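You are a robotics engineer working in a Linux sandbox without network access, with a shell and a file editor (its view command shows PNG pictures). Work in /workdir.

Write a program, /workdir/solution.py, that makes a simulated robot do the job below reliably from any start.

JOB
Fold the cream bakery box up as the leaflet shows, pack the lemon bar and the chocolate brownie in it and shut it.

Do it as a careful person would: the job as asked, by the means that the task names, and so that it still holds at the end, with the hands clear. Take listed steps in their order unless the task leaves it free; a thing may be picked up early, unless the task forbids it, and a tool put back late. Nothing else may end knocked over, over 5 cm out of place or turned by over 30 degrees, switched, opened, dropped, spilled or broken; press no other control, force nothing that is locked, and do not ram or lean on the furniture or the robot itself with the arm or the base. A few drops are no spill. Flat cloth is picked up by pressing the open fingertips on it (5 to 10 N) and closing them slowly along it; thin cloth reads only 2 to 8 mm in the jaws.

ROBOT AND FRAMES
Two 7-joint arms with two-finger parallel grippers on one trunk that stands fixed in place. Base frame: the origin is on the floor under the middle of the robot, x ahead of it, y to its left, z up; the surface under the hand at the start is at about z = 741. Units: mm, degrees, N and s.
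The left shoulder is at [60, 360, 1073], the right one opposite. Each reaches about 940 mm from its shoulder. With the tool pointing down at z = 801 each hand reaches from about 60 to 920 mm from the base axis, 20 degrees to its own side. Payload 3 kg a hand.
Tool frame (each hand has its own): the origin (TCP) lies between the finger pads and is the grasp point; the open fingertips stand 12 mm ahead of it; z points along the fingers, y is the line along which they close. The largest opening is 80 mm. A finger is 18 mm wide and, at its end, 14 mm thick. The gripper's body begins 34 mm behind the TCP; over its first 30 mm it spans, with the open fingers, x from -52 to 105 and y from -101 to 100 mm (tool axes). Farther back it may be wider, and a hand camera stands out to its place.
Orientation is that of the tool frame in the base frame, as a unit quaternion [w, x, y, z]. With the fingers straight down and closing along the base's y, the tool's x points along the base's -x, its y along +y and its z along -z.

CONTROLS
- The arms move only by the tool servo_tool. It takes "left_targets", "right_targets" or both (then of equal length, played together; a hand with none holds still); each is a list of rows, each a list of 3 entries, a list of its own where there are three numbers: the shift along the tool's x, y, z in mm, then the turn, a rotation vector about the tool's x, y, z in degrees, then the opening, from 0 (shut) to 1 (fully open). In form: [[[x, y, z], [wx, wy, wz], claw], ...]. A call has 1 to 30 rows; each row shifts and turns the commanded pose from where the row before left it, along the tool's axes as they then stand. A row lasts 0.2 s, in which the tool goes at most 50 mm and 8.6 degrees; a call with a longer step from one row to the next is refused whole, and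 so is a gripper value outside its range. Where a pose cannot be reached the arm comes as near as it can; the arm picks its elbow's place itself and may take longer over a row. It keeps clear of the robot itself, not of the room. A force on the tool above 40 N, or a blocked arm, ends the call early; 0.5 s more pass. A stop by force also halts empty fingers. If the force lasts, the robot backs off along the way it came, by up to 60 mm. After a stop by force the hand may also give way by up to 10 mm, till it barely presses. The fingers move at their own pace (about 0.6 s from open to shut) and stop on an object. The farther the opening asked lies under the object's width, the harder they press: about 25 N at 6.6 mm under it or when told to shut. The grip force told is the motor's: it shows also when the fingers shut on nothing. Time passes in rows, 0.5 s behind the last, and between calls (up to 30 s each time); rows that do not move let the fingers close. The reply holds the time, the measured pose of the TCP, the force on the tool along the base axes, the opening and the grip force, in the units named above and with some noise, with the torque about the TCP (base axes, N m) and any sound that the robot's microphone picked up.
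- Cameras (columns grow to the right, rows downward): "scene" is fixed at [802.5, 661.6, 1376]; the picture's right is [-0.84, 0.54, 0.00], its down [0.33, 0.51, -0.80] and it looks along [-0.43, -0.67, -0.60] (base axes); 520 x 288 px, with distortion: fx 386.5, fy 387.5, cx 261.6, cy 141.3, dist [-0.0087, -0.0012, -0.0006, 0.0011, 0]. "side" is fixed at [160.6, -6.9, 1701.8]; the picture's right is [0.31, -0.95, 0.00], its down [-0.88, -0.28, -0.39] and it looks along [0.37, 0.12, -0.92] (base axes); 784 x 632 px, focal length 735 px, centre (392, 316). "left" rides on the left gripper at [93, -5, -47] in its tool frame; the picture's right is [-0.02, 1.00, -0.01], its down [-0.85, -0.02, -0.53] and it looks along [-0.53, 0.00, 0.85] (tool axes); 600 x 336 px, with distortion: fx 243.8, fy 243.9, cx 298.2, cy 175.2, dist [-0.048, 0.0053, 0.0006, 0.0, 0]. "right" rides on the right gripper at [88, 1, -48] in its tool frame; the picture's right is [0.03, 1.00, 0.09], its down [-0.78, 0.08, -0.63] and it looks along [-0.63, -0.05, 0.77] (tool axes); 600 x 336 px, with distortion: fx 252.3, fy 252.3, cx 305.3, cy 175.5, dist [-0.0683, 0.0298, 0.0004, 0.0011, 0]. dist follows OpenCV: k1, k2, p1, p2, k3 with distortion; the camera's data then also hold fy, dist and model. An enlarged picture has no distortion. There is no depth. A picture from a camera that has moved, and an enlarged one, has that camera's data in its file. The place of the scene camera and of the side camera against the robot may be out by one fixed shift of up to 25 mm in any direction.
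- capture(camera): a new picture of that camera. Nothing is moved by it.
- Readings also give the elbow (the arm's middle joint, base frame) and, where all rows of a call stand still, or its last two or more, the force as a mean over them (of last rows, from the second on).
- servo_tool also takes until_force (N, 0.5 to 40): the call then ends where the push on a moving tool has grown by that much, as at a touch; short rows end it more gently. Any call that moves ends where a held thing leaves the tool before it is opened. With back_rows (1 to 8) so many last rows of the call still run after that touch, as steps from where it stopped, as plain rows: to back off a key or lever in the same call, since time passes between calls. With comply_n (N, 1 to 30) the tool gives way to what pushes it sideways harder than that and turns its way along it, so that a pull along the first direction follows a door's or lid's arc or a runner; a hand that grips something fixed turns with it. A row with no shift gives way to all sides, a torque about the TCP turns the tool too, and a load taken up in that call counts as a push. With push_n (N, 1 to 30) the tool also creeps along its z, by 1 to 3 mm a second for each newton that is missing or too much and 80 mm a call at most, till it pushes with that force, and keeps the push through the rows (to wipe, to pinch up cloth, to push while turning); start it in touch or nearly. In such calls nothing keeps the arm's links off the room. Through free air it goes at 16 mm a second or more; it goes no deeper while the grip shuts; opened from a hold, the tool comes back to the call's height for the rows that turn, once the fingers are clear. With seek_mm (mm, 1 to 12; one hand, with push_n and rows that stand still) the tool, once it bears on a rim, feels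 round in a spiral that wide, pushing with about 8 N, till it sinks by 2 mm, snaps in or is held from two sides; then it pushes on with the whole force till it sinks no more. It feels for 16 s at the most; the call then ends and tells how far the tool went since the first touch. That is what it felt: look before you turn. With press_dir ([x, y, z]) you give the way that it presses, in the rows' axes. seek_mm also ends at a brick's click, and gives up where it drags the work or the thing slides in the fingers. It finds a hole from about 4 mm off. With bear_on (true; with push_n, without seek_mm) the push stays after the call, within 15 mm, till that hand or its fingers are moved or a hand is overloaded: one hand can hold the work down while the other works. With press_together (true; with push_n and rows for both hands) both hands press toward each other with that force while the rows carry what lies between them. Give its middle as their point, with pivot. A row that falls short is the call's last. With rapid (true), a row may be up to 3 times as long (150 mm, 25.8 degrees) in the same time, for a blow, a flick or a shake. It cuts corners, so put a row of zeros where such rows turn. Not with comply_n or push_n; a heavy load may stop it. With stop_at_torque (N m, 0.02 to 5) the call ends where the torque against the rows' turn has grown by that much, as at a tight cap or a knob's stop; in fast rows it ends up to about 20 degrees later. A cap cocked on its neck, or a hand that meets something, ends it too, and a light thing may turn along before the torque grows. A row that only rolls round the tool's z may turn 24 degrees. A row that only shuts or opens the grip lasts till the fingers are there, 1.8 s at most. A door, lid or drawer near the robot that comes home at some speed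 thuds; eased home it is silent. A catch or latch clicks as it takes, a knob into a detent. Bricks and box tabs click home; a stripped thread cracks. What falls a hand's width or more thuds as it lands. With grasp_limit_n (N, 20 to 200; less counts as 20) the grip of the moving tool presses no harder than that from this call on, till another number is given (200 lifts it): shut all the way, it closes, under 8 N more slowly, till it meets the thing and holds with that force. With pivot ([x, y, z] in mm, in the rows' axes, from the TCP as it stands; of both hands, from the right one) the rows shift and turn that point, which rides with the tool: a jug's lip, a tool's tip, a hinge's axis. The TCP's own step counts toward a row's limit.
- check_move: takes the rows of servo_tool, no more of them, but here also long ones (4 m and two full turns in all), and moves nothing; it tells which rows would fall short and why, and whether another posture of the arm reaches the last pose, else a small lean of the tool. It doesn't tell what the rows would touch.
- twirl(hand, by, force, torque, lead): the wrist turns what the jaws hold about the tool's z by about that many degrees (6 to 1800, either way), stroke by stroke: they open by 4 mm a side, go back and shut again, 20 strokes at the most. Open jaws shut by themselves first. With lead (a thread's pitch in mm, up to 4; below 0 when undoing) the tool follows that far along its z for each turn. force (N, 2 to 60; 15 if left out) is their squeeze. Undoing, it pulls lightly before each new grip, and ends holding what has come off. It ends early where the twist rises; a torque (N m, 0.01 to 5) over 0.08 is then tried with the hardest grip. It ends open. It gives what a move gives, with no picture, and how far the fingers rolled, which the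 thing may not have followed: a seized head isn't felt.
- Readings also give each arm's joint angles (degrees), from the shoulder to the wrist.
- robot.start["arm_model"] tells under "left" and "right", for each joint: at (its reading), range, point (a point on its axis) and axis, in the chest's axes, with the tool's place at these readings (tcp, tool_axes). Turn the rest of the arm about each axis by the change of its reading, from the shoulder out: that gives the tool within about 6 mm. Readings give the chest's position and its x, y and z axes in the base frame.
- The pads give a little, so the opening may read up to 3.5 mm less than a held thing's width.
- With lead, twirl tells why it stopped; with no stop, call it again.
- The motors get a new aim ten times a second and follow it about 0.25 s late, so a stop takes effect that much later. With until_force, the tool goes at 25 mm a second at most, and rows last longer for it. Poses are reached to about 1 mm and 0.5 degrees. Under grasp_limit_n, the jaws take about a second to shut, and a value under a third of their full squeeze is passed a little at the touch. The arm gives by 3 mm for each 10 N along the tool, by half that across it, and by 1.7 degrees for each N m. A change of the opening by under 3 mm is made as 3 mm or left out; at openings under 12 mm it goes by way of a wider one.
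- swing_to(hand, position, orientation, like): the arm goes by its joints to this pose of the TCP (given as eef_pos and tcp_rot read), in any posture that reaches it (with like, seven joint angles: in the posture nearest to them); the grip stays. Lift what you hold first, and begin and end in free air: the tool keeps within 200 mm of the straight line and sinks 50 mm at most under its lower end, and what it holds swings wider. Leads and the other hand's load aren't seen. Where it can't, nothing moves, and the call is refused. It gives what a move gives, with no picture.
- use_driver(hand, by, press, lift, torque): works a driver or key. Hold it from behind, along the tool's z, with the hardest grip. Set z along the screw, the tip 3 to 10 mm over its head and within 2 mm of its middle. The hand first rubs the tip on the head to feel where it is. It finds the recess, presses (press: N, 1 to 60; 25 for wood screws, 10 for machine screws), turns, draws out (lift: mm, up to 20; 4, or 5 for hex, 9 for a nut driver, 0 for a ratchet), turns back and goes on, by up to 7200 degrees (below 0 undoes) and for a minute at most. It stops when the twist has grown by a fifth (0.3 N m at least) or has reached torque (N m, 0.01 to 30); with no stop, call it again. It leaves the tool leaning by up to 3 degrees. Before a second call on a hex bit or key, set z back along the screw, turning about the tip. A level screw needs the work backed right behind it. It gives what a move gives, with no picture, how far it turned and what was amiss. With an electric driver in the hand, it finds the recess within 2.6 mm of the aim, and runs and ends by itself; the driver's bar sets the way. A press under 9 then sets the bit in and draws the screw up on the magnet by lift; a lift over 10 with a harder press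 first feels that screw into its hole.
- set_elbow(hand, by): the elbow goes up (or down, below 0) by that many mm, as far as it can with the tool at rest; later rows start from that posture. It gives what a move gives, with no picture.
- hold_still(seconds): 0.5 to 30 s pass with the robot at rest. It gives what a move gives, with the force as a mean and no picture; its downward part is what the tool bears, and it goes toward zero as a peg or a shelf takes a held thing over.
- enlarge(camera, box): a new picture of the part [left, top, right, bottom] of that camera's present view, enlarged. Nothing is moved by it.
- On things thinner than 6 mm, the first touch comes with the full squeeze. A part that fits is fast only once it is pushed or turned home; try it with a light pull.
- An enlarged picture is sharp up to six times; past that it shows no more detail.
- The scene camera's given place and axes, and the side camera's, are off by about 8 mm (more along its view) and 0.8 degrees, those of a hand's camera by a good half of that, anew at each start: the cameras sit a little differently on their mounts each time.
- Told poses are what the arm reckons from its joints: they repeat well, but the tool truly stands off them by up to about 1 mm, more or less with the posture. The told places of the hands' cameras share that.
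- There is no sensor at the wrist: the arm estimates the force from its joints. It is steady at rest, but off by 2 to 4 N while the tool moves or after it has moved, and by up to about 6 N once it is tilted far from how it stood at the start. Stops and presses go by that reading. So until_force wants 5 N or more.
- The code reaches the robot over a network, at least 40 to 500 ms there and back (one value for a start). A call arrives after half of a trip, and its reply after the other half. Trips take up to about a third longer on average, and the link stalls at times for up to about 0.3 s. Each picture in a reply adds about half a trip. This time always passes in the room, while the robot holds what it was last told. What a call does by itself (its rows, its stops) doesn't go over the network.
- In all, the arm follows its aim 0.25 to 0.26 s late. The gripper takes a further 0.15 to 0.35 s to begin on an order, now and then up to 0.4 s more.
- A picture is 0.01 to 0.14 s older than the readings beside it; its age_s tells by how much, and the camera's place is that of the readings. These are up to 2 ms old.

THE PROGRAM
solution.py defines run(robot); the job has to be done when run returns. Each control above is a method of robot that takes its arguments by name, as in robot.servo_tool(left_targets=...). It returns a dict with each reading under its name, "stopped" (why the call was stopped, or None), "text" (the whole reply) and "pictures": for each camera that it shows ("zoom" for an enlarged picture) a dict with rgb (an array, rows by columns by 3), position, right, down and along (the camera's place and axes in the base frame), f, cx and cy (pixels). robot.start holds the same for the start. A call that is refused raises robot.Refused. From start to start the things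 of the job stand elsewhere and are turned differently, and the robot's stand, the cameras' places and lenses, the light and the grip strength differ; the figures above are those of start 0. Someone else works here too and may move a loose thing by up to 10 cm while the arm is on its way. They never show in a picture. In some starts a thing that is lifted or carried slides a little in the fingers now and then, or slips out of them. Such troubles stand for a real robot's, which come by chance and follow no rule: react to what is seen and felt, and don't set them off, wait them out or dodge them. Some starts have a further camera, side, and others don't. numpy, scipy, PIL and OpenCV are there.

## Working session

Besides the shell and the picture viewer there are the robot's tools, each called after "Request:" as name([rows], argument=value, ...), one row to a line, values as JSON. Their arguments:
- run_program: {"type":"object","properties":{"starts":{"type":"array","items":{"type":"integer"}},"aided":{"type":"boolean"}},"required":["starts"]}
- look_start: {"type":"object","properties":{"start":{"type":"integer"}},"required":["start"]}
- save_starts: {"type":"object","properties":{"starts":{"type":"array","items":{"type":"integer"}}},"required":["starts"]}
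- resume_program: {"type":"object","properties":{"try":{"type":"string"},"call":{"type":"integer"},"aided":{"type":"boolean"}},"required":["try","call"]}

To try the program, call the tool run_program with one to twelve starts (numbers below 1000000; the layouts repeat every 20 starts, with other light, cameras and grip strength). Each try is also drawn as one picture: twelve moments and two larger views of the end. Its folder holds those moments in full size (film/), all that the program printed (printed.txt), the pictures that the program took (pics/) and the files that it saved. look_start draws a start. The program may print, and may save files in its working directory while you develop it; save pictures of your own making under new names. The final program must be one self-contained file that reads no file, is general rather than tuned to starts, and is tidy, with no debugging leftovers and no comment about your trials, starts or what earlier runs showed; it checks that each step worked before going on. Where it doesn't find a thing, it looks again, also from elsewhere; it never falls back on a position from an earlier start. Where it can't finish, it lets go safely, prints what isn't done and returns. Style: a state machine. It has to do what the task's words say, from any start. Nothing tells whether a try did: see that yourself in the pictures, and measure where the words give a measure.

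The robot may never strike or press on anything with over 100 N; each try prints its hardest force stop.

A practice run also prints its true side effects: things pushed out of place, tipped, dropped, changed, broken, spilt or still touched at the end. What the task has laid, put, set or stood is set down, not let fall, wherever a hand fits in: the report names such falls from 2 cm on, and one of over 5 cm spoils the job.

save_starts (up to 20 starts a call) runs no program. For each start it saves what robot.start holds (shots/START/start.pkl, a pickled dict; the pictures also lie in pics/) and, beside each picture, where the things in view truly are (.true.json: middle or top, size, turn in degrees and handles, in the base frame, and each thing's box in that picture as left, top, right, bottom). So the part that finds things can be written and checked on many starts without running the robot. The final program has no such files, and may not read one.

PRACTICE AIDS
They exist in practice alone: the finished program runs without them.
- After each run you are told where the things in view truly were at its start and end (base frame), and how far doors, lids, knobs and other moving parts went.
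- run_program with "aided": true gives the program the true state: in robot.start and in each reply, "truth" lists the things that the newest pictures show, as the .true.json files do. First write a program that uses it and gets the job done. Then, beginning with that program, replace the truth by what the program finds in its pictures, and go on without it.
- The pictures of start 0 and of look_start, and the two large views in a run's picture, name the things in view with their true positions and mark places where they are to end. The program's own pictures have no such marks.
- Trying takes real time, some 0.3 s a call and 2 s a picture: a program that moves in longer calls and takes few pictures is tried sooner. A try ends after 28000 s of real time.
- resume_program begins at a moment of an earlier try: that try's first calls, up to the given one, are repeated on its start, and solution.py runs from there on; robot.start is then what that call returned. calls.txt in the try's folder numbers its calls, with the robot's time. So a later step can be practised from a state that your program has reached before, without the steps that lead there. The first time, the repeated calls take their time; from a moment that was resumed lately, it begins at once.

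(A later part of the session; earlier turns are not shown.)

```bash
cd /workdir && ls && wc -l src/*.py && cat mk.sh sm.sh last.sh
```

```text
__pycache__
arm.py
cam.py
dv.py
e1.py
e2.py
e3.py
e4.py
e5.py
e6.py
e7.py
e8.py
e9.py
geo.py
harness.py
l2.sh
last.sh
lib.py
m1.py
m2.py
m3.py
mk.sh
pics
prim.py
prim_ok.py
runs
shots
sm.sh
solution.py
src
start0
t1.py
t2.py
t3.py
t4.py
t5.py
truth.py
v
x1.py
   88 src/a_head.py
  130 src/b_model.py
  168 src/c_vision.py
  144 src/d_plan.py
  203 src/e_arms.py
  291 src/f_job.py
   78 src/f_pack.py
   75 src/g_job2.py
   43 src/h_run.py
 1220 total
cd /workdir; cat src/*.py harness.py $1 > solution.py; python3 -m py_compile solution.py
for d in /workdir/runs/$1*; do echo $d; grep -E "^#|!" $d/log.txt | python3 -c "
import sys,re
last={}
for l in sys.stdin:
    l=l.rstrip()
    if l.startswith('# fit'):
        w=l.split();o=[]
        for x in w[2:]:
            m=re.match(r'(.+)=(-?\d+)(?:/(-?\d+))?$',x)
            if m:
                a=int(m[2]);b=int(m[3] or m[2]);p=last.get(m[1],(0,0));last[m[1]]=(a,b)
                if abs(a-p[0])<4 and abs(b-p[1])<3 and abs(a-b)<5: continue
            if x!='True' and not re.match(r'[\d.]+s$',x): o.append(x)
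        l='  '+' '.join(o)
    elif '!' in l: l=' '.join(l.split()[:3])+' '+l[l.index('!'):]
    print(l[:230])
"; done
cat $(ls -d /workdir/runs/* | tail -1)/log.txt
```

```bash
cd /workdir && cat src/a_head.py src/b_model.py src/c_vision.py
```

```text
"""Fold the bakery box, pack the lemon bar and the brownie in it and shut it.

Box frame: origin on the table under the middle of the box's floor, u across the box, v toward its
front wall, z up.  The right hand works on the +u side, the left hand on the -u side.
Lengths are in mm, angles in degrees.
"""
import re
from contextlib import suppress

import cv2
import numpy as np
from numpy.linalg import inv, norm
from scipy.spatial.transform import Rotation

LEFT, RIGHT = HANDS = ("left", "right")
HAND_ON = {-1: LEFT, 1: RIGHT}
DOWN = np.diag([-1.0, 1.0, -1.0])
FINGER = 14.0             # thickness of a fingertip
TIP = (0, 0, 12)          # tool point between the fingertips
OUTER = (0, 54, 12)       # outer edge of one open fingertip
HOVER = 110.0             # height of the fingertips between steps


class Trouble(Exception):
    """A step did not go as planned."""


class Bump(Trouble):
    """A move was stopped by force."""


# ------------------------------------------------------------------ geometry

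def sin(a):
    return np.sin(np.radians(a))


def cos(a):
    return np.cos(np.radians(a))


def rot(axis, a):
    return Rotation.from_euler(axis, a, degrees=True).as_matrix()


def spin(vector):
    return Rotation.from_rotvec(vector, degrees=True).as_matrix()


def unspin(R):
    return Rotation.from_matrix(R).as_rotvec(degrees=True)


def down(yaw):
    """Orientation of a tool that points straight down."""
    return rot("z", yaw) @ DOWN


def pose(p, R=np.eye(3)):
    T = np.eye(4)
    T[:3, :3], T[:3, 3] = R, p
    return T


def placed(x, y, yaw, z):
    return pose([x, y, z], rot("z", yaw))


def shifted(T, d):
    return pose(T[:3, 3] + d, T[:3, :3])


def about(point, R):
    return pose(point - R @ point, R)


def apply(T, points):
    return np.asarray(points, float) @ T[:3, :3].T + T[:3, 3]


def wrap(a, period=360):
    return (a + period / 2) % period - period / 2


def span(half, step):
    return np.arange(-(half // step), half // step + 1) * step


# ------------------------------------------------------------------ models of the things

CARD = 3.0
BOARD = 10.0
BAR = np.array([100.0, 48.0, 27.0])
LEMON, BROWNIE = "lemon bar", "brownie"


def mirrored(half):
    return half + [(-u, v) for u, v in half[::-1]]


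def cut_pattern():
    """name: (parent, point on the crease, direction away from the parent, outline), all in the flat blank."""
    panels = {
        "floor": (None, None, None, mirrored([(81.5, -76.5), (81.5, 76.5)])),
        "front": ("floor", (0, 76.5), (0, 1), mirrored([(82.8, 76.5), (82.8, 120)])),
        "rim": ("front", (0, 120), (0, 1), mirrored([(78.7, 120), (78.7, 127)])),
        "inner": ("rim", (0, 127), (0, 1), mirrored([(78.3, 127), (75.8, 169.3)])),
        "back": ("floor", (0, -76.5), (0, -1), mirrored([(81.3, -119.3), (81.3, -76.5)])),
        "lid": ("back", (0, -119.3), (0, -1), mirrored([(77, -262.5), (77, -119.3)])),
        "flap": ("lid", (0, -262.5), (0, -1), mirrored([(60, -296.3), (71.5, -262.5)])),
    }
    for s in (-1, 1):
        def half(*points):
            return [(s * u, v) for u, v in points]
        panels["side", s] = ("floor", (s * 81.5, 0), (s, 0),
                             half((81.5, -73.5), (124.6, -73.5), (124.6, 73.5), (81.5, 73.5)))
        panels["wing", s] = ("lid", (s * 77, 0), (s, 0),
                             half((77, -254.5), (111.4, -242), (111.4, -164), (106, -148), (93, -133), (77, -126)))
        for e, end in ((1, 129.8), (-1, -123.3)):
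            panels["ear", s, e] = (("side", s), (0, e * 73.5), (0, e),
                                   half((84.5, e * 73.5), (122.6, e * 73.5), (122.6, end - e * 20), (112.4, end), (84.5, end)))
    return panels


PANELS = cut_pattern()
SLOTS = [[(s * 26.5, 68.2), (s * 62.7, 68.2), (s * 62.7, 72.4), (s * 26.5, 72.4)] for s in (-1, 1)]


def ring(outline, z):
    return np.c_[outline, np.full(len(outline), z)]


def along(starts, ends, pitch):
    """Sample points and unit tangents on the given segments."""
    points, tangents = [], []
    for a, b in zip(starts, ends):
        n = int(round(norm(b - a) / pitch))
        points += [a + (b - a) * (k + 0.5) / n for k in range(n)]
        tangents += [(b - a) / norm(b - a)] * n
    return np.array(points), np.array(tangents)


def around(corners, pitch=5):
    return along(corners, np.roll(corners, -1, 0), pitch)


class Shape:
    """Edge samples of a thing, with the convex faces that can hide them."""

    def __init__(self):
        self.points, self.tangents, self.owners, self.faces = np.empty((0, 3)), np.empty((0, 3)), [], []

    def add(self, owner, points, tangents, T=np.eye(4)):
        self.points = np.r_[self.points, apply(T, points)]
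        self.tangents = np.r_[self.tangents, tangents @ T[:3, :3].T]
        self.owners += [owner] * len(points)

    def part(self, owners):
        return np.array([o in owners for o in self.owners])

    def visible(self, eye):
        seen = np.ones(len(self.points), bool)
        for face in self.faces:
            normal = np.cross(face[1] - face[0], face[2] - face[1])
            normal /= norm(normal)
            above, eye_above = (self.points - face[0]) @ normal, (eye - face[0]) @ normal
            behind = np.flatnonzero(seen & (above * np.sign(eye_above) < -0.3))
            p = self.points[behind]
            hit = p + (eye - p) * (above[behind] / (above[behind] - eye_above))[:, None]
            inward = np.cross(normal, np.roll(face, -1, 0) - face)
            seen[behind] = (hit @ inward.T < (face * inward).sum(1)).any(1)
        return seen


def panel_edges(name):
    """Samples on both faces of a panel, and for each the panel whose crease it lies on, if any."""
    rings = [ring(PANELS[name][3], z) for z in (0, CARD)] + [ring(s, CARD) for s in SLOTS if name == "floor"]
    points, tangents = map(np.concatenate, zip(*map(around, rings)))
    creases = {}
    for other, (parent, origin, out, outline) in PANELS.items():
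        if parent is not None and name in (other, parent):
            low, high = np.min(outline, 0) - 0.1, np.max(outline, 0) + 0.1
            within = ((points[:, :2] > low) & (points[:, :2] < high)).all(1)
            creases[other] = within & (abs((points[:, :2] - origin) @ out) < 0.1)
    return points, tangents, creases


EDGES = {name: panel_edges(name) for name in PANELS}


def box_shape(folds, sharp=None):
    """The box with the given fold angles.  Only the creases in `sharp` (the well folded ones) show as edges."""
    sharp = sharp if sharp is not None else [name for name in folds if folds[name] > 40]
    shape, frames = Shape(), {}
    for name, (parent, origin, out, outline) in PANELS.items():
        T = np.eye(4)
        if parent is not None:
            axis = np.array([out[1], -out[0], 0])
            T = frames[parent] @ about(np.r_[origin, CARD / 2], spin(axis * folds.get(name, 0.0)))
        frames[name] = T
        points, tangents, creases = EDGES[name]
        keep = ~np.any([on & (other not in sharp) for other, on in creases.items()], 0)
        shape.add(name, points[keep], tangents[keep], T)
        shape.faces += [apply(T, ring(outline, z)) for z in (0, CARD)]
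    return shape


def block_shape(size):
    """A block that stands on z = 0, its length along x."""
    foot, top = (ring(mirrored([(0.5, -0.5), (0.5, 0.5)]), z) * BAR for z in (0, 1))
    shape = Shape()
    for owner, (points, tangents) in (("foot", around(foot, 4)), ("top", around(top, 4)), ("post", along(foot, top, 4))):
        shape.add(owner, points * size / BAR, tangents)
    walls = [np.array([foot[i - 1], foot[i], top[i], top[i - 1]]) for i in range(4)]
    shape.faces = [face * size / BAR for face in [top] + walls]
    return shape


# ------------------------------------------------------------------ finding models in pictures

SEEN = 0.45               # least edge support of a thing that counts as found
WIDE_WINDOWS = (7, 7, 6, 6, 5, 5, 4, 4, 3, 3, 2, 2, 1.5, 1.5, 1.5)


class View:
    """One picture of a hand camera, with its map of oriented edges.

    `mounts` holds each camera's correction (shift and turn in its own axes) and is shared by all views.
    """

    def __init__(self, picture, hand, tool, opening, mounts):
        self.hand, self.mounts = hand, mounts
        self.told = pose(picture["position"], spin(unspin(np.c_[picture["right"], picture["down"], picture["along"]])))
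        self.focal = np.array([picture["f"], picture.get("fy", picture["f"])], np.float32)
        self.centre = np.array([picture["cx"], picture["cy"]], np.float32)
        K = np.r_[np.c_[np.diag(self.focal), self.centre], [[0, 0, 1]]]
        rgb = np.asarray(picture["rgb"], np.float32)
        maps = cv2.initUndistortRectifyMap(K, np.array(picture.get("dist", [0.0] * 5)), None, K, rgb.shape[1::-1], cv2.CV_32F)
        self.rgb = cv2.remap(rgb, *maps, cv2.INTER_LINEAR, borderMode=cv2.BORDER_REPLICATE)
        self.clear = cv2.remap(np.ones(rgb.shape[:2], np.uint8), *maps, cv2.INTER_NEAREST)
        for s in (-1, 1):
            finger = [(x, s * (opening / 2 + y), z) for x in (-11, 11) for y, z in ((-3, 14), (17, 14), (-3, -36), (32, -36))]
            outline = cv2.convexHull(self.pixels(apply(inv(self.told) @ tool, finger)).astype(np.int32))
            cv2.fillConvexPoly(self.clear, outline, 0)
        shade = np.log(cv2.GaussianBlur(self.rgb, (0, 0), 0.7) + 20)
        gx, gy = (cv2.Scharr(shade, cv2.CV_32F, *d) / 32 for d in ((1, 0), (0, 1)))
        doubled = np.dstack([(gx * gx - gy * gy).mean(2), 2 * (gx * gy).mean(2)])
        slope = np.sqrt(norm(doubled, axis=2))
        noise = 3 * np.median(slope) + 0.004
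        self.edges = doubled * (self.clear * np.sqrt(np.minimum(slope / noise, 4)) / (slope ** 2 + noise ** 2))[..., None]

    def camera(self):
        mount = self.mounts[self.hand]
        return self.told @ pose(mount[:3], spin(mount[3:]))

    def pixels(self, points):
        """Project points that are given in the camera's axes."""
        return points[..., :2] / np.maximum(points[..., 2:], 5) * self.focal + self.centre

    def trace(self, points, tangents):
        """Pixels and unit normals of edge samples that are given in the camera's axes."""
        run = tangents[..., :2] * points[..., 2:] - points[..., :2] * tangents[..., 2:]
        run = run / (np.hypot(run[..., :1], run[..., 1:]) + 1e-6)
        return self.pixels(points), np.stack([-run[..., 1], run[..., 0]], -1)

    def field(self, blur):
        """Edge map and clear-view mask; a blurred edge keeps its height."""
        edges = cv2.GaussianBlur(self.edges, (0, 0), blur) * np.hypot(1, blur / 1.5) if blur else self.edges
        return np.dstack([edges, self.clear]).astype(np.float32)

    def colours(self, points):
        """Colour at base-frame points (rows x columns x 3), and whether each is in clear view."""
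        pixels = self.pixels(apply(inv(self.camera()), points))
        return sample(self.rgb, pixels), sample(self.clear, pixels) > 0


def sample(image, pixels):
    return cv2.remap(image, np.ascontiguousarray(pixels, np.float32), None, cv2.INTER_LINEAR)


def response(field, pixels, normals):
    """How strong an edge with these normals is at these pixels, and whether they are in clear view."""
    values, nx, ny = sample(field, pixels), normals[..., 0], normals[..., 1]
    return values[..., 0] * (nx * nx - ny * ny) + values[..., 1] * 2 * nx * ny, values[..., 2]


def scores(views, shape, place, xs=(0,), ys=(0,), yaws=(0,), blur=0.0, every=1, only=True):
    """Edge support of a shape on a grid of offsets (yaw, x, y) from a place; `blur` is in mm."""
    x, y, yaw, z = place
    offsets = np.array([(a, b, 0) for a in xs for b in ys], np.float32)
    total, count, possible = np.zeros((len(yaws), len(offsets))), 0, 1
    for view in views:
        camera = view.camera()
        field = view.field(blur * view.focal[0] / norm(camera[:3, 3] - [x, y, z]))
        moves, clear = (offsets @ camera[:3, :3]).astype(np.float32)[:, None], np.zeros_like(total)
        for i, turn in enumerate(yaws):
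            T = inv(camera) @ placed(x, y, yaw + turn, z)
            if i % 4 == 0:
                seen = np.flatnonzero(shape.visible(inv(T)[:3, 3]) & only)[::every]
            if len(seen):
                points = apply(T, shape.points[seen]).astype(np.float32) + moves
                strength, ok = response(field, *view.trace(points, (shape.tangents[seen] @ T[:3, :3].T).astype(np.float32)))
                total[i] += strength.sum(1)
                clear[i] = ok.sum(1)
        count, possible = count + clear, possible + len(seen)
    return (total / (0.75 * count + 0.25 * possible)).reshape(len(yaws), len(xs), len(ys))


def search(views, shape, place, reach, turn, step, only=True):
    """The best supported place within `reach` mm and `turn` degrees, on a grid of about `step` mm."""
    radius = np.sqrt((shape.points[:, :2] ** 2).sum(1).mean())
    xs, yaws = span(reach, step), span(turn, np.degrees(step / radius))
    table = scores(views, shape, place, xs, xs, yaws, blur=0.5 * step, every=1 + int(step // 2), only=only)
    k, i, j = np.unravel_index(table.argmax(), table.shape)
    return np.add(place, [xs[i], xs[j], yaws[k], 0])


def snap(views, model, start, slack, windows=(3, 3, 2.5, 2, 2, 1.5, 1.5, 1.5)):
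    """Pull a model onto the nearest edges.

    model(q) gives a shape and its pose in the base frame; `slack` is how far each parameter may be off.
    """
    q, slack, steps = np.array(start, float), np.array(slack, float), np.arange(-7, 7.1, 0.5)
    fields = [view.field(0) for view in views]

    def traces(q, seen=None):
        shape, T = model(q)
        Ts = [inv(view.camera()) @ T for view in views]
        seen = seen or [shape.visible(inv(T)[:3, 3]) for T in Ts]
        return [v.trace(apply(T, shape.points[s]), shape.tangents[s] @ T[:3, :3].T) for v, T, s in zip(views, Ts, seen)], seen

    for window in windows:
        now, seen = traces(q)
        profile = np.concatenate([response(f, p[:, None] + steps[:, None] * n[:, None], n[:, None])[0]
                                  for f, (p, n) in zip(fields, now)])
        pull = np.maximum(profile, 0) ** 2 * np.exp(-0.5 * (steps / window) ** 2)
        miss, weight = pull @ steps / (pull.sum(1) + 1e-6), np.minimum(pull.max(1), 1)
        pixels, normals = map(np.concatenate, zip(*now))
        J = np.array([((np.concatenate([p for p, _ in traces(q + 0.01 * d, seen)[0]]) - pixels) * normals).sum(1) * 100
                      for d in np.diag(slack)]).T
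        JW = J.T * weight / 10
        q += slack * np.linalg.solve(JW @ J + np.eye(len(q)), 1.3 * JW @ miss - (q - start) / slack)
    model(q)
    return q


def find_bars(views, centre, reach, levels, size):
    """The lemon bar (pale top) and the brownie near `centre`, each as x, y, yaw, z, length, width, height."""
    xs, yaws, found = span(reach, 5), np.arange(0, 180, 7.5), []
    for z in levels:
        table = scores(views, block_shape(size), [*centre, 0, z], xs, xs, yaws, blur=2.5, every=2)
        for _ in range(4):
            k, i, j = np.unravel_index(table.argmax(), table.shape)
            table[:, np.hypot(*np.meshgrid(xs - xs[i], xs - xs[j], indexing="ij")) < 35] = 0
            start = np.r_[centre + xs[[i, j]], yaws[k], z, size]
            bar = snap(views, lambda q: (block_shape(q[4:]), placed(*q[:4])), start, [5, 5, 6, 1.5, 8, 4, 2], WIDE_WINDOWS)
            found.append((scores(views, block_shape(bar[4:]), bar[:4]).item(), bar))
    bars = {}
    for support, bar in sorted(found, key=lambda item: -item[0]):
        if support > SEEN and all(gap(bar, other) > -4 for other in bars.values()):
            bars.setdefault(LEMON if paleness(views, bar) > 0.62 else BROWNIE, bar)
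    return bars


def footprint(bar, scale=0.5):
    """A grid of points on a bar's top."""
    grid = np.dstack([*np.meshgrid(np.linspace(-scale, scale, 15), np.linspace(-scale, scale, 7)), np.ones((7, 15))])
    return apply(placed(*bar[:4]), grid * bar[4:])


def distance(points, bar):
    """Least level distance of the points from a bar; below zero inside it."""
    out = abs(apply(inv(placed(*bar[:4])), points)[..., :2]) - bar[4:6] / 2
    return (norm(np.maximum(out, 0), axis=-1) + np.minimum(out.max(-1), 0)).min()


def gap(bar, other):
    return distance(footprint(bar), other)


def paleness(views, bar):
    """Brightness of a bar's top against the brightest in the picture."""
    tops = [(view.colours(footprint(bar, 0.35)), np.percentile(view.rgb[..., 1], 98)) for view in views]
    return np.median(np.concatenate([colour[clear][:, 1] / white for (colour, clear), white in tops] + [[0]]))
```

```bash
cd /workdir && cat src/d_plan.py src/e_arms.py
```

```text
# ------------------------------------------------------------------ where to work

SHOULDERS = {LEFT: np.array([60.0, 360.0]), RIGHT: np.array([60.0, -360.0])}
REACH = (335.0, 790.0)
TRUNK_FRONT = 195.0
LEAFLET_LEAN = 0.5


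def disc(radius):
    return cv2.getStructuringElement(cv2.MORPH_ELLIPSE, (2 * radius + 1,) * 2)


class Needs:
    """What a step needs round the box, as points of the box frame.

    card: corners of the box; tips: fingertips, which need table under them; bulk: outermost points of the
    hands, with their height; hands: pairs of left and right tool points; abreast: those pairs for which
    the right forearm has to pass beside the left hand.
    """

    def __init__(self, card=(), tips=(), bulk=(), hands=(), abreast=()):
        self.card, self.tips, self.bulk, self.hands, self.abreast = map(list, (card, tips, bulk, hands, abreast))

    def __add__(self, other):
        return Needs(**{name: value + getattr(other, name) for name, value in vars(self).items()})


TRAY = Needs(card=mirrored([(0, 79), (42, 79), (84, 79), (84, 40), (84, 0), (84, -76), (111, -160), (111, -242), (60, -296)]),
             tips=[(0, 0), (0, -110)])
BLANK = TRAY + Needs(card=mirrored([(0, 171), (38, 171), (77, 171), (114, 130), (125, 105), (125, 50), (125, 0), (125, -110)]))
FOR_SIDES = BLANK + Needs(tips=[(-140, 30), (150, -30)], bulk=[(285, -15, 50)],
                          hands=[((-185, 35), (185, -35))], abreast=[((-102, 35), (69, -35)), ((-69, 35), (102, -35))])
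FOR_EARS = TRAY + Needs(card=[(77, 171), (-77, 171), (-170, 140), (175, 110)], bulk=[(190, 135, 55), (255, 50, 50)],
                        hands=[((-145, -123), (145, -123))], abreast=[((-114, 141), (78, 100)), ((-78, -100), (114, -141))])
FOR_FRONT = TRAY + Needs(card=[(77, 171), (-77, 171)], tips=[(0, 222)], bulk=[(20, 295, 50)], hands=[((0, 195), (54, -41))])
FOR_WINGS = TRAY + Needs(tips=[(-122, -187), (135, -230)], bulk=[(271, -210, 50)],
                         hands=[((-171, -178), (171, -228))], abreast=[((-122, -178), (69, -248)), ((-69, -158), (122, -228))])
FOR_FLAP = TRAY + Needs(tips=[(26, -307)], hands=[((-35, -166), (35, -324)), ((-35, -166), (35, -255))])
FOR_LID = TRAY + Needs(tips=[(-70, 80), (-60, -60)], bulk=[(140, 20, 55), (260, 60, 120), (-40, 230, 70)],
                       hands=[((35, 0), (77, -215))], abreast=[((-104, 90), (104, 40))])


class Tabletop:
    """Map of the free table round the flat blank, and the table's near edge."""

    CELL = 4.0
    CORNER = np.array([120.0, -760.0])

    def __init__(self, views, place):
        self.cells = np.dstack(np.indices((230, 340))) * self.CELL + self.CORNER
        card = np.zeros(self.cells.shape[:2], np.uint8)
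        for face in box_shape({}).faces:
            cv2.fillConvexPoly(card, self.index(apply(placed(*place), face)[:, :2]).round().astype(np.int32), 1)
        self.card = cv2.dilate(card, disc(4)) > 0
        rough = self.outlines(views, place[3]) & ~self.card
        self.edge_x, self.edge_slope = self.near_edge(rough, place[0])
        free = cv2.morphologyEx(np.uint8(~rough | (self.support(self.cells) < 16)), cv2.MORPH_OPEN, disc(8))
        labels = cv2.connectedComponents(free & np.uint8(self.support(self.cells) > 24))[1]
        column, row = self.index(place[:2]).astype(int)
        free = np.uint8((labels == labels[row, column]) | (free > 0) & (self.support(self.cells) <= 24))
        inside, outside = (cv2.distanceTransform(m, cv2.DIST_L2, 5) for m in (free, 1 - free))
        self.clearance = (inside - outside + 1) * self.CELL
        self.bars_at = self.pale_on_dark(views, place[3] + BOARD + BAR[2])

    def index(self, xy):
        return ((xy - self.CORNER) / self.CELL)[..., ::-1]

    def blend(self, views, z, measure):
        """Mean of measure(log colour) over the views, seen on the plane at height z; near views count most."""
        points = np.dstack([self.cells, np.full(self.cells.shape[:2], z)])
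        total = weights = 0
        for view in views:
            colour, clear = view.colours(points)
            weight = cv2.erode(np.uint8(clear), disc(4)) * (500 / norm(points - view.camera()[:3, 3], axis=2)) ** 6
            total, weights = total + weight * measure(np.log(colour + 20), np.float32(clear)), weights + weight
        return total / np.where(weights > 0, weights, np.nan)

    def outlines(self, views, z):
        """Cells on the outline of anything, or not seen at all."""
        def slope(shade, clear):
            shade = cv2.GaussianBlur(shade, (0, 0), 1.2)
            return np.hypot(cv2.Scharr(shade, -1, 1, 0), cv2.Scharr(shade, -1, 0, 1)).max(2) / 32
        _, labels, stats, _ = cv2.connectedComponentsWithStats(np.uint8(~(self.blend(views, z, slope) < 0.038)))
        return (labels > 0) & (stats[labels, cv2.CC_STAT_AREA] > 60)

    def near_edge(self, rough, limit):
        """The first unbroken straight outline on the way from the blank to the robot."""
        xs, slopes, ys = np.arange(TRUNK_FRONT + 25, limit - 40, 2), span(0.25, 0.005), np.arange(-450, 230, 5)
        lines = np.stack(np.broadcast_arrays(xs[:, None, None] + slopes[:, None] * ys, ys), -1)
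        on, hidden = (sample(np.float32(m), self.index(lines).reshape(-1, len(ys), 2)).sum(1) for m in (rough, self.card))
        share = (on / (len(ys) - hidden + 5)).reshape(len(xs), -1)
        i, j = np.nonzero(share > 0.9 * share.max())
        first = xs[i] > xs[i].max() - 18
        return xs[i[first]].mean(), slopes[j[first]].mean()

    def pale_on_dark(self, views, z):
        """Middle of the dark thing on the table that has the palest patch on it: the board with the lemon bar."""
        def contrast(shade, clear):
            surround = cv2.GaussianBlur(shade[..., 1] * clear, (0, 0), 10) / (cv2.GaussianBlur(clear, (0, 0), 10) + 1e-6)
            return cv2.GaussianBlur(shade[..., 1], (0, 0), 3) - surround
        things = (self.clearance < 0) & (self.support(self.cells) > 10) & (norm(self.cells - SHOULDERS[LEFT], axis=2) < REACH[1])
        paleness = cv2.GaussianBlur(np.nan_to_num(self.blend(views, z, contrast)) * things, (0, 0), 2)
        spot = self.cells.reshape(-1, 2)[paleness.argmax()]
        for _ in range(4):
            spot = self.cells[things & (norm(self.cells - spot, axis=2) < 120)].mean(0)
        return spot

    def support(self, xy):
        return xy[..., 0] - self.edge_x - self.edge_slope * xy[..., 1]

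    def room(self, xy):
        column, row = np.moveaxis(self.index(xy).round().astype(int), -1, 0)
        return self.clearance[row.clip(0, self.clearance.shape[0] - 1), column.clip(0, self.clearance.shape[1] - 1)]

    def margins(self, needs, places):
        """For each place (x, y, yaw) of the box, by how many mm each need is met."""
        c, s = cos(places[:, 2]), sin(places[:, 2])

        def at(u, v):
            return places[:, :2] + np.c_[c * u - s * v, s * u + c * v]

        margins = [np.minimum(self.room(at(*p)), at(*p)[:, 0] - TRUNK_FRONT) for p in needs.card]
        margins += [np.minimum(self.room(at(*p)), self.support(at(*p))) for p in needs.tips]
        margins += [self.room(at(u, v)) + LEAFLET_LEAN * z for u, v, z in needs.bulk]
        for pair in needs.hands + needs.abreast:
            for hand, p in zip(HANDS, pair):
                distance = norm(at(*p) - SHOULDERS[hand], axis=1)
                margins.append(np.minimum(distance - REACH[0], REACH[1] - distance))
        for left, right in needs.abreast:
            arm, across = at(*right) - SHOULDERS[RIGHT], at(*left) - at(*right)
            length = norm(arm, axis=1)
            margins.append((arm[:, 0] * across[:, 1] - arm[:, 1] * across[:, 0]) / length - 0.2 * length - 20)
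        return np.array(margins)

    def margin(self, needs, place):
        return self.margins(needs, np.array([place])).min()

    def best_place(self, needs, near, reach, yaws, enough):
        """The place with the widest margin, up to `enough`; of those, the one nearest to `near`."""
        places = np.stack(np.meshgrid(near[0] + span(reach, 6), near[1] + span(reach, 6), yaws), -1).reshape(-1, 3)
        way = norm((places - near[:3]) * [1, 1, 2], axis=1)
        return places[np.argmax(np.minimum(self.margins(needs, places).min(0), enough) - 0.03 * way)]


# ------------------------------------------------------------------ the arms

def forward(model, joints):
    """Tool pose, joint points and joint axes in the chest's axes."""
    T, points, axes = np.eye(4), [], []
    for point, axis, angle in zip(np.array(model["point"]), np.array(model["axis"]), joints - model["at"]):
        points.append(apply(T, point))
        axes.append(T[:3, :3] @ axis)
        T = T @ about(point, spin(axis * angle))
    return T @ pose(model["tcp"], np.array(model["tool_axes"]).T), np.array(points), np.array(axes)


def swivelled(model, joints, swivel):
    """Joint angles for the same tool pose with the third joint as near to `swivel` as it will go."""
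    joints, free, (low, high) = np.array(joints, float), [0, 1, 3, 4, 5, 6], np.array(model["range"]).T
    goal = forward(model, joints)[0]
    for angle in np.linspace(joints[2], swivel, 10)[1:]:
        q = np.r_[joints[:2], angle, joints[3:]]
        for _ in range(8):
            T, points, axes = forward(model, q)
            miss = np.r_[(goal - T)[:3, 3] / 300, np.radians(unspin(goal[:3, :3] @ T[:3, :3].T))]
            J = np.r_[np.cross(axes, T[:3, 3] - points).T / 300, axes.T][:, free]
            q[free] += np.degrees(np.linalg.solve(J.T @ J + 1e-4 * np.eye(6), J.T @ miss)).clip(-20, 20)
            q = q.clip(low + 1, high - 1)
        if abs(miss).max() > 2e-3:
            break
        joints = q
    return joints


class Arms:
    """Keeps each hand's commanded pose and plays waypoints: poses, or pairs of a pose and an opening."""

    def __init__(self, robot):
        self.robot, self.reading, self.model = robot, robot.start, robot.start["arm_model"]
        self.opening = {hand: min(80.0, self.width(hand)) for hand in HANDS}
        self.mounts = {hand: np.zeros(6) for hand in HANDS}
        self.aim = {}
        self.resync(*HANDS)

    def measured(self, hand):
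        return pose(self.reading[hand + "_eef_pos"], Rotation.from_quat(np.roll(self.reading[hand + "_tcp_rot"], -1)).as_matrix())

    def width(self, hand):
        return self.reading[hand + "_grip_width"]

    def squeeze(self, hand):
        return self.reading[hand + "_gripper_force"]

    def lag(self, hand):
        """How far the hand is held off its aim; it shows contact more finely than the force does."""
        return (self.measured(hand) - self.aim[hand])[:3, 3]

    def astray(self, hand, shift, turn):
        return norm(self.lag(hand)) > shift or norm(unspin((inv(self.aim[hand]) @ self.measured(hand))[:3, :3])) > turn

    def resync(self, *hands):
        self.aim.update({hand: self.measured(hand) for hand in hands})

    def wait(self, seconds):
        self.reading = self.robot.hold_still(seconds=seconds)

    def view(self, hand):
        picture = self.robot.capture(camera=hand)["pictures"][hand]
        return View(picture, hand, self.measured(hand), self.width(hand), self.mounts)

    def path(self, hand, waypoints, opening, step, turn):
        A, before, path = self.aim[hand], self.opening[hand] if opening is None else opening, []
        for waypoint in waypoints:
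            B, after = waypoint if isinstance(waypoint, tuple) else (waypoint, before)
            shift, twist = (B - A)[:3, 3], unspin(A[:3, :3].T @ B[:3, :3])
            rows = int(np.ceil(max(1, norm(shift) / step, norm(twist) / turn)))
            path += [(pose(A[:3, 3] + s * shift, A[:3, :3] @ spin(s * twist)), before + s * (after - before))
                     for s in np.linspace(0, 1, rows + 1)[1:]]
            A, before = B, after
        return path

    def row(self, hand, T, opening):
        change = inv(self.aim[hand]) @ T
        shift, twist = change[:3, 3].round(1), unspin(change[:3, :3]).round(1)
        self.aim[hand], self.opening[hand] = self.aim[hand] @ pose(shift, spin(twist)), opening
        return [shift.tolist(), twist.tolist(), float(np.clip(opening / 80, 0, 1))]

    def move(self, waypoints, opening=None, step=30, turn=7, **options):
        """Play the waypoints of one or both hands; `step` and `turn` are the most per row."""
        paths = {hand: self.path(hand, points, opening, step, turn) for hand, points in waypoints.items()}
        done, length = 0, max(map(len, paths.values()))
        while done < length:
            rows = range(done, min(length, done + 30))
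            targets = {hand + "_targets": [self.row(hand, *path[min(i, len(path) - 1)]) for i in rows]
                       for hand, path in paths.items()}
            self.reading = self.robot.servo_tool(**targets, **options)
            why, done = self.reading["stopped"], rows.stop
            if why:
                self.resync(*HANDS)
                if "left the tool" not in why:
                    raise Bump("a hand met something")
                done = rows.start + int((re.findall(r"row (\d+)", why) or [len(rows)])[0])
            elif any(self.astray(hand, 14, 5) for hand in paths):
                self.resync(*paths)
                raise Trouble("a hand fell short of its aim")

    def go(self, hand, *waypoints, **options):
        self.move({hand: waypoints}, **options)

    def grip(self, hand, opening):
        self.go(hand, self.aim[hand], self.aim[hand], opening=opening)

    def land(self, hand, T):
        """Creep into contact; the first touch of something hard may stop the move."""
        for _ in range(3):
            with suppress(Bump):
                return self.go(hand, T, step=0.7)
        raise Bump("a finger could not get down to its place")

    def rise(self, hand, z, step=20):
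        if self.aim[hand][2, 3] < z - 1:
            self.go(hand, shifted(self.aim[hand], [0, 0, z - self.aim[hand][2, 3]]), step=step)

    def spread_elbow(self, hand, stray=60.0):
        """The elbows drift inward, where they get in the other arm's way.  The tool strays by `stray` at most."""
        model, T, now = self.model[hand], self.aim[hand], np.array(self.reading[hand + "_joint angles"])
        swivel = 5 if hand == LEFT else np.interp(norm(T[:2, 3] - SHOULDERS[hand]), [340, 480], [10, 35])
        for _ in range(4):
            for share in (1, 0.6, 0.35, 0.2, 0.1):
                joints = swivelled(model, now, now[2] + share * (swivel - now[2]))
                if norm(apply(forward(model, (now + joints) / 2)[0] - forward(model, now)[0], OUTER)) < stray:
                    break
            if abs(swivel - now[2]) < 8 or abs(joints - now).max() < 3:
                return
            try:
                orientation = np.roll(Rotation.from_matrix(T[:3, :3]).as_quat(), 1).tolist()
                self.reading = self.robot.swing_to(hand=hand, position=T[:3, 3].tolist(), orientation=orientation, like=joints.tolist())
            except self.robot.Refused:
                return
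            now = np.array(self.reading[hand + "_joint angles"])

    def hover(self, **waypoints):
        """Take the hands to places in free air."""
        self.move({hand: [waypoint] for hand, waypoint in waypoints.items()})
        for hand in waypoints:
            self.spread_elbow(hand)
        self.wait(0.5)
        self.resync(*[hand for hand in waypoints if self.astray(hand, 2, 1)])


class Stroke:
    """One fingertip at work on one crease: x runs outward from the crease, z up from the table."""

    def __init__(self, arms, hand, frame, R, tip, length):
        self.arms, self.hand, self.frame, self.tip, self.length = arms, hand, frame.copy(), np.array(tip, float), length
        self.R = R @ rot("x", 2 * np.sign(tip[1])) @ rot("y", -1.5)

    def at(self, x, z):
        return pose(apply(self.frame, [x, 0, z]) - self.R @ self.tip, self.R)

    def felt(self):
        return apply(inv(self.frame) @ self.arms.measured(self.hand), self.tip)

    def go(self, *points, step):
        self.arms.go(self.hand, *[self.at(*p) for p in points], step=step)

    def above(self):
        return self.at(self.length + 6, HOVER), 2 * (abs(self.tip[1]) - FINGER)

    def land(self):
        """Touch the table just beyond the cut edge."""
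        self.go((self.length + 6, 20), step=25)
        self.go((self.length + 6, 4), step=6)
        self.arms.land(self.hand, self.at(self.length + 6, -1.5))
        if self.felt()[2] > CARD - 0.8:
            raise Trouble("the finger came down on the card")
        self.frame[2, 3] += self.felt()[2]

    def lift_edge(self):
        """Press on the cut edge, take it up by friction until the crease sets, and slip under it."""
        L, outward = self.length, self.frame[:3, 0]
        self.go((L + 5, -1.2), (L - 4, -1.2), step=1)
        for _ in range(3):
            held_off = self.arms.lag(self.hand) @ outward
            if held_off > 2:
                break
            self.arms.go(self.hand, shifted(self.arms.aim[self.hand], outward * (held_off - 4.2)), step=1)
        self.frame[:3, 3] += outward * (self.felt()[0] + 0.5 - L)
        arc = np.linspace(0, 42, 15 if L < 50 else 20)
        self.go(*[(L * cos(a) - 4.5 - 2 * min(1, a / 30), L * sin(a) - 1.2) for a in arc], step=5)
        self.frame[:3, 3] -= outward
        self.go((L * cos(25), L * sin(25) - 3), (L + 3, L * sin(12)), (L + 3, max(1.5, L * sin(10) - 8)), step=8)

    def bend(self, angle, dwell):
        """Sweep the panel up and over to `angle`, and let it spring back."""
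        L, r = self.length, self.length - 6

        def face(a):
            return r * cos(a) + 1.5 * sin(a), 1.5 + r * sin(a) - 1.5 * cos(a)

        self.go(*[(L * cos(a) + 1.5 * sin(a) - np.interp(a, [10, 50], [3, 1]), max(1.5, L * sin(a) - 8))
                  for a in np.linspace(10, 65, 15)], step=5)
        self.go(*map(face, np.linspace(80, angle, 12)), step=2.5)
        self.arms.wait(dwell)
        self.go(*map(face, np.linspace(angle, 95, 8)), (20, r), step=8)
```

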